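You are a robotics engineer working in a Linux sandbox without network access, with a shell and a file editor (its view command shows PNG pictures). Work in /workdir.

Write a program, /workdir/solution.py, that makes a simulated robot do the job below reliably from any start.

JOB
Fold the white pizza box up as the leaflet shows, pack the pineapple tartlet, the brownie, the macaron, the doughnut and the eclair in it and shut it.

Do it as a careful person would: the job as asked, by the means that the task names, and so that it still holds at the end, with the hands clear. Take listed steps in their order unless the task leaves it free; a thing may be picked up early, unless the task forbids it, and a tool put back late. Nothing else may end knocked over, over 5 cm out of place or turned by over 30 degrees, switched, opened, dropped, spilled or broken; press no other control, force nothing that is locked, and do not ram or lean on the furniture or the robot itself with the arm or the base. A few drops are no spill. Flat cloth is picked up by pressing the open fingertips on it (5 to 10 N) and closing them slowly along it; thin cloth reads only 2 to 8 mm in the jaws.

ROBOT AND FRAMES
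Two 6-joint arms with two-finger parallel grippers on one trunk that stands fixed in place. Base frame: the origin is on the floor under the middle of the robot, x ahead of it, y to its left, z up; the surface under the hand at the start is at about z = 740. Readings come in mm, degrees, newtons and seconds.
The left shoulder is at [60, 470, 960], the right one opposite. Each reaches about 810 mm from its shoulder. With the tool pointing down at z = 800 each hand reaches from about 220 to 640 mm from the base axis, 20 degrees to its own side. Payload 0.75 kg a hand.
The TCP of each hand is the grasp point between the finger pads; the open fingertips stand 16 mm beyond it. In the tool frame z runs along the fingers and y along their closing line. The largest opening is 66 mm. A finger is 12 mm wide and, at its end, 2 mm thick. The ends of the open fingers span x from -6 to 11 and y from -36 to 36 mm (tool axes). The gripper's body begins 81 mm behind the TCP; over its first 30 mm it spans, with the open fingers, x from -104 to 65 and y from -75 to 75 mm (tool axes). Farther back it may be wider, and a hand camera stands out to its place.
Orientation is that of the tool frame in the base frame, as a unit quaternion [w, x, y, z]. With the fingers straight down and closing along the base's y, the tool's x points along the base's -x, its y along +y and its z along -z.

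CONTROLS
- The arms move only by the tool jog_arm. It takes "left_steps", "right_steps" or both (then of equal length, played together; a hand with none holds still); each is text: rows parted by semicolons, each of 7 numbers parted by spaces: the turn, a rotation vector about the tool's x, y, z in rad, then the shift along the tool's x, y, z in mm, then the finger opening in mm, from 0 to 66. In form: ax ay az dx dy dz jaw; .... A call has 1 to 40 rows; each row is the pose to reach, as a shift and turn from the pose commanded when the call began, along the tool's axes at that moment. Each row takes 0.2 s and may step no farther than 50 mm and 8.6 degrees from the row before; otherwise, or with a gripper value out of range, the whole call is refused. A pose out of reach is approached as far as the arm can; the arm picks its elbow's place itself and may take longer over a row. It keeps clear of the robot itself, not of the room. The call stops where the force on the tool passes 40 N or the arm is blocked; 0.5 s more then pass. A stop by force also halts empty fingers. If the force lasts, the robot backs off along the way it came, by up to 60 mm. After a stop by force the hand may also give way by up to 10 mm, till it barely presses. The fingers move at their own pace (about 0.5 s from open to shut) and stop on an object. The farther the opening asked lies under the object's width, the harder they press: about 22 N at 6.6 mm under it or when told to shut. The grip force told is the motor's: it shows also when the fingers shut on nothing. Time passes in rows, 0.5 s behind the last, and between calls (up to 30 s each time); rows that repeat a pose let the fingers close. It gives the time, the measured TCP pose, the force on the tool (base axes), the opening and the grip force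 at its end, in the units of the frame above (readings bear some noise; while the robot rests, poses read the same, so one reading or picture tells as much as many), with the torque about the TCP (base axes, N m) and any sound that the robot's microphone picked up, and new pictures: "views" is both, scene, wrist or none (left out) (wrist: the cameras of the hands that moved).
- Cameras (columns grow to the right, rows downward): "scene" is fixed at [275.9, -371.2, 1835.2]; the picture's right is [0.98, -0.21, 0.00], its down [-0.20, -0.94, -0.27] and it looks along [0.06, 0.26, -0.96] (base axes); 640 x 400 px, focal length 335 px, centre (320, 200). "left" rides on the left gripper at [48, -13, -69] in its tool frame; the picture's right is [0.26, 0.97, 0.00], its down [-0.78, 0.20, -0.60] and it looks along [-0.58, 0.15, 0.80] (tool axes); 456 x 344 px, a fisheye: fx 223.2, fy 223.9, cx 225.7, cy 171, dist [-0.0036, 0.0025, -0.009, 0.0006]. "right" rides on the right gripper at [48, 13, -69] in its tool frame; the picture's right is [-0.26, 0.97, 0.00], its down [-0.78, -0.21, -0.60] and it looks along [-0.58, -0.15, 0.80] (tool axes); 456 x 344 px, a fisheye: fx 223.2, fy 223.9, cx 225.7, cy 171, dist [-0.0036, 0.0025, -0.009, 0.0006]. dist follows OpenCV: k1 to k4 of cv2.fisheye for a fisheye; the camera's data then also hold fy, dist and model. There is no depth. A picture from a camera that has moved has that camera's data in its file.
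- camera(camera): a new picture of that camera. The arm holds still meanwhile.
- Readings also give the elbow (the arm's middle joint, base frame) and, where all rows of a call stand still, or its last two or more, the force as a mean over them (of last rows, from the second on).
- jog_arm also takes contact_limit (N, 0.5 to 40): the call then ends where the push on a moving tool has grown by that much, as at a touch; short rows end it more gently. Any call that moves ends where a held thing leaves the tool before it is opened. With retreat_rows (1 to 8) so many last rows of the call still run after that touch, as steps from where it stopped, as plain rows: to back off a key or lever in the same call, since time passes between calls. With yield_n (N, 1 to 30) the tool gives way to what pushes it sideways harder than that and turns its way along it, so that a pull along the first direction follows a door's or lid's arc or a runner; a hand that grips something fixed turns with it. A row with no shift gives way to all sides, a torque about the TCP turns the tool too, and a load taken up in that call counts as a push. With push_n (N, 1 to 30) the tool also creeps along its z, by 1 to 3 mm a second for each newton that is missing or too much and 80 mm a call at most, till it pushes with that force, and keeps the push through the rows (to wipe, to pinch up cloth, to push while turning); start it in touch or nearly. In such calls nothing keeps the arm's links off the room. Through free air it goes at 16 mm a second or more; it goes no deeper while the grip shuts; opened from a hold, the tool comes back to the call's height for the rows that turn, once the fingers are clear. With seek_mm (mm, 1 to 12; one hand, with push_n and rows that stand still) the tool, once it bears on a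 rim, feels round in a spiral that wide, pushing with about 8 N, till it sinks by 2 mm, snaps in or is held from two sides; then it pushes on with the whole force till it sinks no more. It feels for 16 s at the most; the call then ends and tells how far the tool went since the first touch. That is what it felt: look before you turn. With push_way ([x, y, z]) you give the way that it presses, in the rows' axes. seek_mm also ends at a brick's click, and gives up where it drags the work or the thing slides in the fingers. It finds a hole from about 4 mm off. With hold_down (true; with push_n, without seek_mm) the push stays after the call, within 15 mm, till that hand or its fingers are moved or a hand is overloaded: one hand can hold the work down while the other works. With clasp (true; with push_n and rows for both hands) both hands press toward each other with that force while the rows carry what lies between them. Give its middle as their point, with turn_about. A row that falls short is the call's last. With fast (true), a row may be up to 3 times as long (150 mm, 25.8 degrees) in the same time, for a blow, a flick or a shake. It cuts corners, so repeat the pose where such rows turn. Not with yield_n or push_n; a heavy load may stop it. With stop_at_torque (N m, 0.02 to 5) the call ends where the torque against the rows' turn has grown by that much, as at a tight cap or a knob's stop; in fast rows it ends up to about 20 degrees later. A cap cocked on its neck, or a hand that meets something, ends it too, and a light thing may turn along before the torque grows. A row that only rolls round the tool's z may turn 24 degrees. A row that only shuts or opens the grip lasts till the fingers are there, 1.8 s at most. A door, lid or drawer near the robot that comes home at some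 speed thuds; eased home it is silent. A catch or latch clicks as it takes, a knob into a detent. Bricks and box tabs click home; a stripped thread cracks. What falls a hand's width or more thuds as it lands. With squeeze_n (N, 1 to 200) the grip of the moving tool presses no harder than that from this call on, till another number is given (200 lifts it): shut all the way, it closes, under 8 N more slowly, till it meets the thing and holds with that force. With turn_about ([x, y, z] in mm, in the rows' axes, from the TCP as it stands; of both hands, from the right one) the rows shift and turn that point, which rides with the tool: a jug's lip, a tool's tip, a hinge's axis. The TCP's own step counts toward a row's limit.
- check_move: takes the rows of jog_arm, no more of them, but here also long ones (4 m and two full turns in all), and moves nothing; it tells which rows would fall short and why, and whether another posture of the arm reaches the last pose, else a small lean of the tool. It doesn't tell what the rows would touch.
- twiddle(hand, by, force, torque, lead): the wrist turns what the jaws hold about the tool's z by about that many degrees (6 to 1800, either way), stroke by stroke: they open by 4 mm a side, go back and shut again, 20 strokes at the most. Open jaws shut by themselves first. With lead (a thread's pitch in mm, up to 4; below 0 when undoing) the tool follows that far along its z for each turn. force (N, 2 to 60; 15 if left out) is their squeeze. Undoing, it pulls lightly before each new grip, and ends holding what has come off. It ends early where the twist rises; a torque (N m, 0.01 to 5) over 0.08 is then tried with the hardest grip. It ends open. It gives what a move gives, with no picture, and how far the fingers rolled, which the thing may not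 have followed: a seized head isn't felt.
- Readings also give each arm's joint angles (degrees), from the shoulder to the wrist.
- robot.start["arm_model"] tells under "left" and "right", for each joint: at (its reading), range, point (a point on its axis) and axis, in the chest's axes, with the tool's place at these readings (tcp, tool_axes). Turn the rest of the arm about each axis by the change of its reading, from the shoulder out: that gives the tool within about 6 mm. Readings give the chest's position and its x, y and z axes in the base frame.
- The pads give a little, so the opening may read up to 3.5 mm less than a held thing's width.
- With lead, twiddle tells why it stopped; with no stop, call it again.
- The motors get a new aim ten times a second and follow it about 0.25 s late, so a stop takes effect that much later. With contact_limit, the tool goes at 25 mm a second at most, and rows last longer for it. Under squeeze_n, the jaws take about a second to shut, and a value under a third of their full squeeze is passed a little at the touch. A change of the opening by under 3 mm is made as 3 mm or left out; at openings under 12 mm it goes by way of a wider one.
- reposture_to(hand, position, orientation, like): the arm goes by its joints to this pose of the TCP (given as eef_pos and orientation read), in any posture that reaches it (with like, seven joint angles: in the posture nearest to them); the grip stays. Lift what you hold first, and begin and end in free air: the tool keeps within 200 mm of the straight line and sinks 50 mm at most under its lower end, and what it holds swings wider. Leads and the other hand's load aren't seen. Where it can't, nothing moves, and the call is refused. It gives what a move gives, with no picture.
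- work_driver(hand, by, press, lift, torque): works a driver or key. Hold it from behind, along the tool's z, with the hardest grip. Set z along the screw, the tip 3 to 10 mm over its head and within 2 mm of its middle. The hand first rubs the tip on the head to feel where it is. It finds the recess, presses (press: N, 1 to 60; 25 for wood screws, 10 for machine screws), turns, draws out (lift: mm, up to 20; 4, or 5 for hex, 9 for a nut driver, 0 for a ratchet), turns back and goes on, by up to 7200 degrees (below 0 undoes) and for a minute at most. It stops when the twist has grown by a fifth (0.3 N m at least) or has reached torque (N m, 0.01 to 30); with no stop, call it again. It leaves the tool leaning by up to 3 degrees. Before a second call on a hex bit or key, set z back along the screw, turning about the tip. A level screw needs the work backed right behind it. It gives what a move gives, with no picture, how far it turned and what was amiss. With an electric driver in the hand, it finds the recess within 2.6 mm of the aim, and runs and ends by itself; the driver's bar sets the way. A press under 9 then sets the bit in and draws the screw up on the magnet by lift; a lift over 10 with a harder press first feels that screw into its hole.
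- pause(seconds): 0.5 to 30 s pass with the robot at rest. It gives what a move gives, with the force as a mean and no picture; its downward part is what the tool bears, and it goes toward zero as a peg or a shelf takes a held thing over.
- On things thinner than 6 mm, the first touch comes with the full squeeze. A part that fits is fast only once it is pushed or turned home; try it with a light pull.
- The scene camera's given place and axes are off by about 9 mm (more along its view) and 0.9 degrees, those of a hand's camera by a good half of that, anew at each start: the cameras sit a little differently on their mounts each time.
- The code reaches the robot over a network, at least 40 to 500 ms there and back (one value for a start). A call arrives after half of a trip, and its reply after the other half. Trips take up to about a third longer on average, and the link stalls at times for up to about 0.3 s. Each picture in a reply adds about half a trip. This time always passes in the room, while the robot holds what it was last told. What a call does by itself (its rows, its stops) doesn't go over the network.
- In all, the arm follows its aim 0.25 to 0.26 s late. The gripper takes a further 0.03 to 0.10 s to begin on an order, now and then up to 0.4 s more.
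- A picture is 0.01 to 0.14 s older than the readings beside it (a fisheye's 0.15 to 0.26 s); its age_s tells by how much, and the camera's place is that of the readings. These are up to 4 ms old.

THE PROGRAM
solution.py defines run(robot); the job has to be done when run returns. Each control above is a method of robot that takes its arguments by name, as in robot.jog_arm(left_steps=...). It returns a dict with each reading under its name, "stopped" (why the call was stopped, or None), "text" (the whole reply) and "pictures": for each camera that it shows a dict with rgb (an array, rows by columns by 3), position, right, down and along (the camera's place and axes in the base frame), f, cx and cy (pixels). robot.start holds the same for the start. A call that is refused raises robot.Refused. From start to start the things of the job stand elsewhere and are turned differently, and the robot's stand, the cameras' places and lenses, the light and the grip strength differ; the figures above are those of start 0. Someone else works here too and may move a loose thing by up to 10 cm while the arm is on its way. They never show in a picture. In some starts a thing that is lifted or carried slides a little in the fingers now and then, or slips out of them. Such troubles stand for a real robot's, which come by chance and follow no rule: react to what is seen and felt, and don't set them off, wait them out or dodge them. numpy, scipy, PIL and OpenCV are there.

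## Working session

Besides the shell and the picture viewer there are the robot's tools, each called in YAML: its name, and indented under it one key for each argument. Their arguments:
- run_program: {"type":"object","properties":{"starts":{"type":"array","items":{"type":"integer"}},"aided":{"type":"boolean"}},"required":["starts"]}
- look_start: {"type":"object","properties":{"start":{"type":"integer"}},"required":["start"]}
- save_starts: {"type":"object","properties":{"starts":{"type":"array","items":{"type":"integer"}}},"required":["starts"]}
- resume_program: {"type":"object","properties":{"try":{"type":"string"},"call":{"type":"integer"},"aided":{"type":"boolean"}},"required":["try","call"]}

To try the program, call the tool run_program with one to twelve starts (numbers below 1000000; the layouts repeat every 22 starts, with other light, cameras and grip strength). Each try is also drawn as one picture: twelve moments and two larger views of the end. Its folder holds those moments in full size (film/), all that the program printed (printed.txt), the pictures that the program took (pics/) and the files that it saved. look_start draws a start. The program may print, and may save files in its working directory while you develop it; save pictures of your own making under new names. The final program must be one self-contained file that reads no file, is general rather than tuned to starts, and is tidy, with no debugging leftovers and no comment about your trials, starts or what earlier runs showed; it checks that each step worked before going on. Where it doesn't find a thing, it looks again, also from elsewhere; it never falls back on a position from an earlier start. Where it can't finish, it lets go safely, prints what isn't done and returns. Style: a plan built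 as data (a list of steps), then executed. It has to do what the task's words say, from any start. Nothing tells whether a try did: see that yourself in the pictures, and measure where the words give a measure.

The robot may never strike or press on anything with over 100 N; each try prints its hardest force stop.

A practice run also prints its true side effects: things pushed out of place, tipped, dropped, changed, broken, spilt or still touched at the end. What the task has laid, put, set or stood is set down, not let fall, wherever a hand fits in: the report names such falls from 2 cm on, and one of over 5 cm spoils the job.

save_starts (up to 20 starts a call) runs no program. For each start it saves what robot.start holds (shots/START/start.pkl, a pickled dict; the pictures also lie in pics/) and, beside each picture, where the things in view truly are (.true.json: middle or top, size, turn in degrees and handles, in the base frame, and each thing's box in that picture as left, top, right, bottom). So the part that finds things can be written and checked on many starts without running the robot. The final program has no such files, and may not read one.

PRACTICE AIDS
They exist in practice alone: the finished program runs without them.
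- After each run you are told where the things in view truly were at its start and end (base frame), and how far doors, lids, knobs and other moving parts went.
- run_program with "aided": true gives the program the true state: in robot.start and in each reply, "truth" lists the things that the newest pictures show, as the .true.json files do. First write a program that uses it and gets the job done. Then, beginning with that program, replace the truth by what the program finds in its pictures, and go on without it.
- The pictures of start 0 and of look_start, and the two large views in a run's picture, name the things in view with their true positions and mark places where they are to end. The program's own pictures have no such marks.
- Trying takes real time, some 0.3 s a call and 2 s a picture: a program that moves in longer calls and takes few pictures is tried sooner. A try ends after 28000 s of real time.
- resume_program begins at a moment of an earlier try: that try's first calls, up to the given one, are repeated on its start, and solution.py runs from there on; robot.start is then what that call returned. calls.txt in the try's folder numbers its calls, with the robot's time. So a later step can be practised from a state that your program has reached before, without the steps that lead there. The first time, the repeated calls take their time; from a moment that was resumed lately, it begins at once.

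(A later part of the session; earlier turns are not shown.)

```bash
cd /workdir; ls core; wc -l core/*.py hooks.py
```

```text
a_geometry.py
b_box.py
c_vision.py
d_world.py
e_motion.py
f_folding.py
g_packing.py
h_plan.py
   75 core/a_geometry.py
   82 core/b_box.py
  214 core/c_vision.py
  103 core/d_world.py
  185 core/e_motion.py
  249 core/f_folding.py
   42 core/g_packing.py
   52 core/h_plan.py
  103 hooks.py
 1105 total
```

```bash
cd /workdir; cat core/f_folding.py
```

```text
'## Finding and placing the box'
VIEWPOINTS=[{'left':Way((342,90,850),aimed(-50,25),66),'right':Way((342,-360,850),aimed(40,10),66)},
            {'left':Way((442,60,830),aimed(-60,30,80),40),'right':Way((452,-270,830),aimed(60,25,-80),40)},
            {'left':Way((352,30,820),aimed(-40,10,-30),66),'right':Way((352,-290,820),aimed(50,5,20),66)}]
def find_box(rig):
    """Finds the flat blank, and learns the errors of both arms by looking at it from several places."""
    world,sightings=rig.world,0; world.expect_pose([*WORK_MIDDLE,0],20,5)
    for arm in rig.arms.values(): arm.sync()
    for ways in (None,*VIEWPOINTS):
        if ways: rig.move({side:[way.but(free=True,rest=2)] for side,way in ways.items()})
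        shots=[rig.shot(side) for side in HANDS]
        for shot in shots: world.see_fingers(shot,rig.arms[shot.camera].width)
        sightings+=bool(world.find(shots) if sightings else world.search(shots[not ways:]+[rig.shot('scene')],160,50))
    if sightings<3: raise Trouble('the box is not to be seen')
def slide_flat(rig):
    """Drags the blank to its place with the fingertips of both hands."""
    def pressing(side,pose,**more):
        point=rig.at(*spots[side],CARD,pose); out=point-SHOULDER[side]
        return Way(point,aimed(bearing(out),np.clip((length(out[:2])-470)/5,0,42)),14,**more)
    def dragging(side):
        pull=unit(pressing(side,rig.place).at-pressing(side,start).at)*5-8*UP
        return [pressing(side,start+(rig.place-start)*part,force=pull,speed=50) for part in np.linspace(.1,1,10)]
    spots={'left':(0,135 if rig.world.angles['front']<10 else 40),'right':(0,-200)}
    for side,arm in rig.arms.items():
        rig.release(arm); arm.go(*arm.route(pressing(side,rig.world.pose).up(72,jaw=WIDEST)))
    rig.look(*HANDS); start=rig.world.pose.copy()
    rig.move({side:[pressing(side,start).up(20),pressing(side,start,speed=40),pressing(side,start,force=-8*UP,rest=1)] for side in HANDS})
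    rig.world.expect_pose(rig.place,12,3); rig.move({side:dragging(side) for side in HANDS})
    rig.move({side:[arm.here,arm.here.up(72,jaw=WIDEST,rest=2)] for side,arm in rig.arms.items()})
ASTRIDE_FRONT=ry(-12)@aimed(-90,0,-90)
def slide_formed(rig):
    """Takes the box to its place by its front wall."""
    arm,grip=rig.left,(0,103.2,17); rig.park(rig.right); rig.release(arm)
    arm.go(*arm.route(rig.way(grip,ASTRIDE_FRONT,WIDEST).up(70))); rig.look(*HANDS); way=rig.way(grip,ASTRIDE_FRONT,32)
    arm.go(way.up(50),way.but(speed=60)); arm.go(way.but(jaw=10,pinch=True,rest=4),squeeze_n=15)
    rig.world.expect_pose(rig.place,6,3); way=rig.way(grip,ASTRIDE_FRONT,32)
    arm.go(way.but(jaw=10,pinch=True,speed=70,rest=1)); arm.go(way.but(rest=2),way.up(50),way.up(70,jaw=WIDEST,rest=2),squeeze_n=200)
def bring_to(rig,place):
    """Sees to it that the box stands at the place."""
    rig.place=place
    for _ in range(4):
        if length(rig.world.pose[:2]-place[:2])<9 and abs(rig.world.pose[2]-place[2])<4: return
        (slide_flat if place is FOLDING_PLACE else slide_formed)(rig)
        if not rig.world.find([rig.shot(side) for side in HANDS]): raise Trouble('the box is not to be seen')
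    raise Trouble('the box does not come to its place')
def on_panel(rig,name,spot,**angles):
    """A point of a panel, in the box's frame, were the hinges at these angles."""
    R,shift=frames(rig.world.pose,{**rig.world.angles,**angles})[name]
    return rig.local(R@spot+shift)
def touching(rig,arm,name,angles,spot,R,jaw=0.,finger=0,off=0.,push=0.,force=(0,0,0),**more):
    """The waypoint that lays a fingertip on a spot of a panel's outer face, were the hinges at these angles."""
    axes,shift=frames(rig.world.pose,{**rig.world.angles,**angles})[name]; inward=axes[:,2]
    way=Way(axes@[*spot,0]+shift,rig.axes@R,jaw,finger,force+inward*push,**more)
    way.R=arm.eased(way.plus(-inward*(off+8))).R
    points=np.vstack([solid.points@A.T+at for solid,A,at in finger_solids(way,(finger,) if finger else (1,-1))])
    points=(points-shift)@axes; way.at-=inward*(CARD/2+off+points[outside(name,points)<1,2].max())
    return way
'## Folding flaps that lie flat'
BASE_BY_LEFT=Hold('left',(0,84,CARD+1),aimed(-75,28,-90),17)
BASE_BY_RIGHT=Hold('right',(0,-42,CARD+1),aimed(90,23,90),19)
BACK_BY_LEFT=Hold('left',(0,-125,CARD+1),ry(-10)@aimed(-90,35,-90),18)
class Flap:
    """A flap, and how a hand works on it: at which station of its crease, and turned how.

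    Lengths go outward from the crease and up from the table. most_lean is how far the hand can lean back there.
    """
    def __init__(s,name,side,station,heading,height,roll,tilt=0,most_lean=50):
        s.name,s.side,s.station,s.heading=name,side,station,heading
        s.height,s.roll,s.tilt,s.most_lean=height,roll,tilt,most_lean; s.inner=-np.sign(roll)
    def way(s,rig,out,up,lean,jaw,finger,inward=0.,down=0.,**more):
        A=rig.axes@rz(s.heading)
        return Way(rig.at(*s.station,up)+A[:,0]*out,A@ry(-lean)@rx(s.tilt)@aimed(0,0,s.roll),jaw,finger,A@[-inward,0,-down],**more)
    def over(s,rig):
        angle=rig.world.angles[s.name]
        return s.way(rig,-8,CARD+max(25,10+s.height*sin(angle)),-3,WIDEST,s.inner,rest=2)
    def approach(s,rig):
        arm=rig.arms[s.side]; arm.go(*arm.route(s.over(rig))); rig.look(s.side)
    def stroke(s,rig):
        """Pins the card down with one fingertip, nips the edge with the other and leans back. Tells if it held."""
        def pinning(lean,jaw,inward=0.,down=19.,**more): return s.way(rig,-inset,CARD+1.8*max(0,sin(lean)),lean,jaw,s.inner,inward,down,**more)
        arm,angle=rig.arms[s.side],max(0,rig.world.angles[s.name]); inset=9. if angle<15 else 5.
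        span=inset+s.height*cos(angle); wide=min(WIDEST,span+12)
        leans=np.r_[-2.5,-2,-1.5,-.5,1:min(s.most_lean,31):2.5] if angle<4 else np.linspace(2,s.most_lean,13)
        arm.go(pinning(-3,wide,down=0).up(5),pinning(-3,wide,down=0,speed=25),pinning(-3,wide))
        arm.go(pinning(-3,span-1,5,pinch=True,rest=3),squeeze_n=12 if angle<15 else 20)
        rig.world.expect(10,**{s.name:max(angle,sprung(leans[-1]+angle+6))}); rig.world.loosen(5,1.5)
        arm.go(*[pinning(lean,arm.width-1,10,pinch=True) for lean in leans]); held=arm.width>span-12
        arm.go(pinning(leans[-1],min(WIDEST,arm.width+20),down=14),pinning(leans[-1]*.6,wide,down=8),pinning(5,wide,down=0).up(4),s.over(rig),squeeze_n=200)
        return held
    def behind(s,rig,angle,push=0.,down=0.,off=0.,**more):
        """The outer finger behind the flap at this angle: its pad on the edge at first, later its tip on the face."""
        edge=np.array([s.height*cos(angle)+CARD/2*sin(angle),s.height*sin(angle)+CARD/2*(1-cos(angle))])
        slope=max(81.4,angle); deep=min(13,(edge[1]-1)/sin(slope)) if angle<90 else 13
        out,up=edge[0]-deep*cos(slope)+off,edge[1]-deep*sin(slope)+.8
        return s.way(rig,out,up,-3,45,-s.inner,push*sin(angle),down-push*cos(angle),**more)
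    def push_over(s,rig,top):
        """Lifts the flap by strokes until a finger fits behind it, and pushes it over to the angle top."""
        arm=rig.arms[s.side]; s.approach(rig)
        for _ in range(5):
            if rig.world.angles[s.name]>28: break
            s.stroke(rig); rig.look(s.side)
        else: raise Trouble('the flap does not rise')
        start=min(rig.world.angles[s.name],95); rig.world.expect(25,**{s.name:65}); rig.world.loosen(3,1)
        rising=[s.behind(rig,angle,min(3,(angle-start)*.3),speed=60) for angle in np.linspace(start,100,9)]
        sinking=[s.behind(rig,angle,3,speed=60) for angle in np.arange(115,top-5,15)]
        arm.go(s.behind(rig,start,off=9).up(25),s.behind(rig,start,off=9,speed=60),*rising,*sinking,s.behind(rig,top,3,6*(top>170),speed=40,rest=5))
def fold_wall(rig,flap):
    """Bends a side wall so far over, against its own ears, that it stays upright."""
    bring_to(rig,FOLDING_PLACE); rig.hold(BASE_BY_LEFT); flap.push_over(rig,138)
    arm,angles,end=rig.arms[flap.side],np.arange(172,124,-1.),flap.name[-1]; heights=[flap.behind(rig,a).at[2] for a in angles]
    rig.world.expect(14,**{'frontEar'+end:-30,'backEar'+end:-30})
    for force in (0,13,18,22,22,22,24,24):
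        if force: arm.go(flap.behind(rig,bent+1,force*.5,force*.55,rest=8))
        bent=np.interp(arm.here.at[2],heights,angles)
        if bent>158: break
    inside=flap.way(rig,flap.height*.28,flap.height*.72,-3,45,flap.inner,speed=60)
    clear=flap.way(rig,-6,flap.height*.75,-3,45,flap.inner)
    arm.go(*[flap.behind(rig,angle) for angle in np.linspace(bent,85,6)],inside,clear,clear.up(40,jaw=WIDEST,rest=2))
    rig.world.expect(4,**{flap.name:83}); rig.world.expect(8,**{'frontEar'+end:-42,'backEar'+end:-42}); rig.look(flap.side)
    if bent<150: raise Trouble('the wall does not bend far enough')
def fold_lid_flap(rig,flap,top):
    """Bends a wing or the lip of the lid over to the angle top, from which it springs back to where it is wanted."""
    bring_to(rig,PACKING_PLACE); rig.hold(BACK_BY_LEFT); flap.push_over(rig,top); rest=sprung(top-3)
    clear=flap.behind(rig,rest-8,off=3)
    rig.arms[flap.side].go(*[flap.behind(rig,angle) for angle in np.linspace(top,rest,5)[1:]],clear,clear.up(40,rest=2))
    rig.world.expect(4,**{flap.name:rest}); rig.look(flap.side,otherwise=[{flap.name:35}])
'## Folding the ears and the front wall'
def fold_ear(rig,name,tilt,lean=0):
    """Pushes an ear round with the shut fingers, which tilt along the wall while the hand leans in over it."""
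    def behind(angle,give=1.,**more):
        spot=(across*(HALF_WIDTH+np.interp(angle,[-40,20],[37,29])),along*(103.3+np.interp(angle,[-45,40],[28,40])))
        angles={name:angle,wall:upright+give*np.interp(angle,[0,40,100,150],[0,2,2,-3])}
        R=ry(-across*(lean+np.interp(angle,[-45,10],[13,0])))@aimed(-along*90,tilt,-along*90)
        return touching(rig,arm,name,angles,spot,R,**more)
    across,along=(1 if name.endswith('F') else -1),(1 if name.startswith('front') else -1)
    arm,hold=(rig.left,BASE_BY_RIGHT) if along>0 else (rig.right,BASE_BY_LEFT)
    world,wall,upright,top=rig.world,PANELS[name].parent,83.,168.; bring_to(rig,FOLDING_PLACE); rig.hold(hold)
    arm.go(*arm.route(behind(min(world.angles[name],88),off=12).up(45,jaw=30,rest=2))); rig.look(arm.side)
    start,rest=min(world.angles[name],88),sprung(top)-3; first=behind(start,0,off=12,speed=80)
    pushing=[behind(angle,push=1.5,speed=60) for angle in np.linspace(start,top,13)]
    leaving=[behind(angle,0,off=off) for angle,off in zip(np.linspace(top,rest,5)[1:],(0,2,5,10))]
    world.expect(35,**{name:40}); world.expect(5,**{wall:upright})
    arm.go(first.up(35),first,*pushing,pushing[-1].but(rest=4)); arm.go(*leaving,leaving[-1].up(50,jaw=30,rest=2))
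    world.expect(5,**{name:90}); rig.look(arm.side,otherwise=[{name:angle} for angle in (-40,10,55)])
def stand_wall(rig,name,tilt):
    """Pushes a side wall, which gave way while its ears were folded, upright again."""
    def behind(angle,**more):
        return touching(rig,rig.left,name,{name:angle},(across*140,88),ry(-across*9)@aimed(-90,tilt,-90),**more)
    across=1 if name.endswith('F') else -1; bring_to(rig,FOLDING_PLACE); rig.hold(BASE_BY_RIGHT); clear=behind(70,off=5)
    rig.left.go(*rig.left.route(clear),behind(80),behind(96,push=1.5,speed=60,rest=1),clear,clear.up(45))
    rig.world.expect(3,**{name:91})
INNER_WALL=Flap('inner','left',(22,INNER_CREASE),90,48.7,90,-14,30)
def raise_front(rig):
    """Lifts the edge of the inner wall, gets a finger under it and takes the whole front up by it."""
    def under(angle,curl=1.,**more):
        angles=dict(front=angle,top=min(9,.6*angle)*curl,inner=lifted+min(22-lifted,angle)*curl)
        spot=(0,INNER_END-np.interp(angle,[0,8,28],[2.6,4.6,22]))
        return touching(rig,arm,'inner',angles,spot,aimed(-90,35,-90),34,1,**more)
    arm,world,lifted=rig.left,rig.world,5.5; bring_to(rig,FOLDING_PLACE); rig.hold(BASE_BY_RIGHT); INNER_WALL.approach(rig)
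    if not any(INNER_WALL.stroke(rig) for _ in range(3)): raise Trouble('the edge of the inner wall slips away')
    world.expect(2,inner=lifted,top=1); rig.look('left')
    arm.go(*arm.route(under(0,off=3).back(22)),under(0,off=3,force=-1.5*UP,speed=40)); world.expect(20,front=30)
    arm.go(*[under(angle,push=1,speed=60) for angle in np.linspace(0,88,17)])
    arm.go(under(75,.7),under(60,.4,off=2),under(45,0,off=5),under(42,0,off=5).back(40,rest=2))
    world.expect(5,front=42); world.expect(3,top=2,inner=8); rig.look('left',otherwise=[dict(front=0)])
def roll_front(rig):
    """Stands the front wall up between the fingers and rolls the inner wall over the ears."""
    def astride(front,roll,off,push=0.,**more):
        angles=dict(front=front,top=roll/2,inner=roll/2); height=np.interp(roll,[60,90,135],[35,30,25])
        span=on_panel(rig,'inner',(0,199,-CARD/2),**angles)-on_panel(rig,'front',(0,HALF_DEPTH+height,-CARD/2-off),**angles)
        R=ry(-np.interp(roll,[90,150],[0,12]))@aimed(-90,np.clip(bearing([-span[1],span[2]]),6,50),-90)
        return touching(rig,arm,'inner',angles,(0,199),R,min(52,length(span)-2),-1,push=push,**{'speed':40,**more})
    arm,world=rig.left,rig.world; front,roll=world.angles['front'],world.angles['top']+world.angles['inner']
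    path=[(55,20,8),(70,28,8),(85,36,8),(88,60,5,1),(88,80,4,2),(88,100,3,4),(89,120,2,6),(89,140,1,6)]
    ready=astride(front,roll,10); world.expect(15,front=60,top=25,inner=25)
    arm.go(*arm.route(ready.plus(rig.axes@[0,45,30])),ready.plus(rig.axes@[0,25,0]),ready.but(speed=60))
    arm.go(*[astride(max(front,a),max(roll,b),*rest) for a,b,*rest in path])
def tuck_front(rig):
    """Rolls the inner wall down and works it to and fro between the fingers until both its tabs have clicked home."""
    def outer(v,z,jaw,tilt,**more): return rig.way((0,v,z),ry(-12)@aimed(-90,tilt,-90),jaw,1,**more)
    arm,world=rig.left,rig.world; bring_to(rig,FOLDING_PLACE); rig.hold(BASE_BY_RIGHT)
    if world.angles['top']+world.angles['inner']<140: roll_front(rig)
    else: arm.go(*arm.route(outer(114,60,44,3)))
    arm.go(outer(111,23,40,3,speed=40),outer(111,15,44,4,force=-2*UP,speed=40,rest=1))
    arm.go(*[outer(109,15,jaw,5,force=-2*UP,rest=1) for jaw in (32,22,15)])
    for _ in range(6):
        home=rig.clicks>=2
        arm.go(outer(108.5,15,10,6,pinch=True,rest=3),outer(108.5,15,10,-6,pinch=True,rest=2),outer(110,15,20,-4,rest=1),outer(110,15,20,6))
        if home: break
    clear=outer(118,17,30,0); arm.go(clear,clear.up(55))
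    world.expect(2,front=90,top=83,inner=96); rig.park(arm); rig.look('left',otherwise=[dict(front=55,top=35,inner=35)])
    if rig.clicks<2: raise Trouble('the tabs have not clicked home')
    world.expect(1,**{name:91 for name in HINGES if name.startswith(('side','frontEar'))})
'## The lid'
MIDDLE_BY_LEFT=Hold('left',(0,35,CARD+1),aimed(-90,15,-90),18)
RIM_BY_LEFT=Hold('left',(0,103,RIM),aimed(-90,22,-90),15)
def lift_lid(rig):
    """Swings the lid up by a wing, so far that it stays off the table."""
    def on_wing(back,lid,jaw=3,pinch=True,**more):
        point=on_panel(rig,'wingN',(-LID_HALF_WIDTH-26,-290,0),back=back,lid=lid,wingN=101)
        return rig.way(point,rx(-.43*(back+lid))@ry(8-back/10)@aimed(180,0,-90),jaw,pinch=pinch,**more)
    arm,world=rig.right,rig.world; bring_to(rig,PACKING_PLACE); rig.hold(MIDDLE_BY_LEFT); start=max(0,world.angles['back'])
    arm.go(*arm.route(on_wing(start,0,WIDEST,False).up(45,rest=2))); rig.look('right')
    arm.go(on_wing(start,0,46,False,speed=50)); arm.go(on_wing(start,0,rest=6),squeeze_n=12); world.expect(7,back=8)
    if arm.width<.5: raise Trouble('the wing is not between the fingers')
    arm.go(*[on_wing(back,back*.2) for back in np.linspace(start+5,67,8)],slips=0)
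    arm.go(*[on_wing(back,back*.1) for back in (50,35,20)],slips=0); clear=on_wing(20,0,40,False,rest=2)
    arm.go(clear,clear.back(50,rest=2),squeeze_n=200); world.expect(5,back=14); world.expect(3,lid=0)
    rig.park(arm); rig.look(*HANDS,otherwise=[dict(back=0)])
def behind_lid(rig,back,lid,**more):
    spot=(0,LID_END+np.interp(back+lid,[5,30,45,105,155],[5,12,14,60,130]))
    return touching(rig,rig.right,'lid',dict(back=back,lid=lid),spot,aimed(90,48,90),**more)
def push_lid(rig,path):
    """Gets behind the lid with the right hand, and pushes it through those angles of the path that lie ahead."""
    back,lid=rig.world.angles['back'],rig.world.angles['lid']; ready=behind_lid(rig,back,lid,off=min(9,back/3))
    rig.right.go(*rig.right.route(ready.plus(rig.axes@[0,-55,10])),ready.but(speed=50))
    rig.world.expect(15,back=max(back,35)); rig.world.expect(4+path[-1][1]/3,lid=max(lid,path[-1][1]/2))
    rig.right.go(ready,*[behind_lid(rig,max(a,back),max(b,lid)) for a,b in path if a>back+3 or b>lid+3])
BACK_WALL_UP=((20,2),(35,4),(45,6),(60,8),(75,11),(91,15))
def raise_back(rig):
    """Pushes the back wall upright by the lid, and lets both down to where they rest."""
    bring_to(rig,PACKING_PLACE); rig.hold(MIDDLE_BY_LEFT); push_lid(rig,BACK_WALL_UP); clear=behind_lid(rig,22,2,off=6)
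    rig.right.go(*[behind_lid(rig,back,4) for back in (75,60,45,33)],clear,clear.plus(rig.axes@[0,-55,10]))
    rig.world.expect(4,back=24); rig.world.expect(3,lid=4); rig.park(rig.right); rig.look(*HANDS,otherwise=[dict(back=10,lid=0)])
def astride_lip(rig,lid,lip,back=87,push=0.,**more):
    """One fingertip on the lid and the other on its lip."""
    upper,lower=(on_panel(rig,name,(0,LID_END+v,-CARD/2),back=back,lid=lid,lip=lip) for name,v in (('lid',28),('lip',-21)))
    span=upper-lower
    return rig.way(upper,aimed(-90,bearing([-span[1],span[2]]),-90),length(span),-1,rig.axes@[0,-push,0],**more)
def swing_lid_over(rig):
    """The right hand brings the lid from behind until it stands over the box."""
    low=rig.world.angles['back']+rig.world.angles['lid']<120
    if low: rig.hold(RIM_BY_LEFT)
    push_lid(rig,BACK_WALL_UP+((92,25),(92,35))); rig.release(rig.left)
    if low: rig.left.go(rig.left.way.plus(rig.axes@[0,25,15]),rig.way((0,170,150),aimed(-90,20,-90),45))
    rig.right.go(*[behind_lid(rig,91,angle,speed=60) for angle in ((45,55,62) if low else (62,))])
def shut_lid(rig):
    """The left hand takes the lid over and tucks its lip in, while the right one keeps the box from sliding back."""
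    left,right,world=rig.left,rig.right,rig.world; bring_to(rig,PACKING_PLACE); swing_lid_over(rig)
    ready=astride_lip(rig,60,50,90); stop=rig.way((0,-111.5,38),aimed(90,48,90),speed=30,rest=2)
    left.go(ready.plus(rig.axes@[0,25,35]),ready.up(10),ready.but(speed=50),astride_lip(rig,68,50,speed=50))
    right.go(behind_lid(rig,91,62,off=12),stop.plus(rig.axes@[0,-10,70],speed=120),stop.plus(rig.axes@[0,-22,10],speed=120),stop)
    path=((68,70,0),(69,95,2),(70,112,3),(72,124,3),(78,124,3),(82,122,3))
    left.go(*[astride_lip(rig,lid,lip,push=push,speed=40) for lid,lip,push in path])
    opened=left.way.but(jaw=46,force=(0,0,0),R=rig.axes@aimed(-90,25,-90)); pressing=rig.way((0,68,RIM),aimed(-90,3,-90),46,-1,speed=40)
    left.go(opened,opened.but(R=pressing.R),pressing,pressing.but(force=-6*UP,rest=3))
    left.go(pressing,pressing.up(30),pressing.plus(rig.axes@[0,60,110],speed=120)); right.go(stop.plus(rig.axes@[0,-40,0],speed=120))
    world.expect(2,back=89,lid=92,lip=87); world.loosen(4,1); rig.park(left,right)
    rig.look(*HANDS,otherwise=[dict(back=84,lid=66,lip=75),dict(back=47,lid=31,lip=75)])
```

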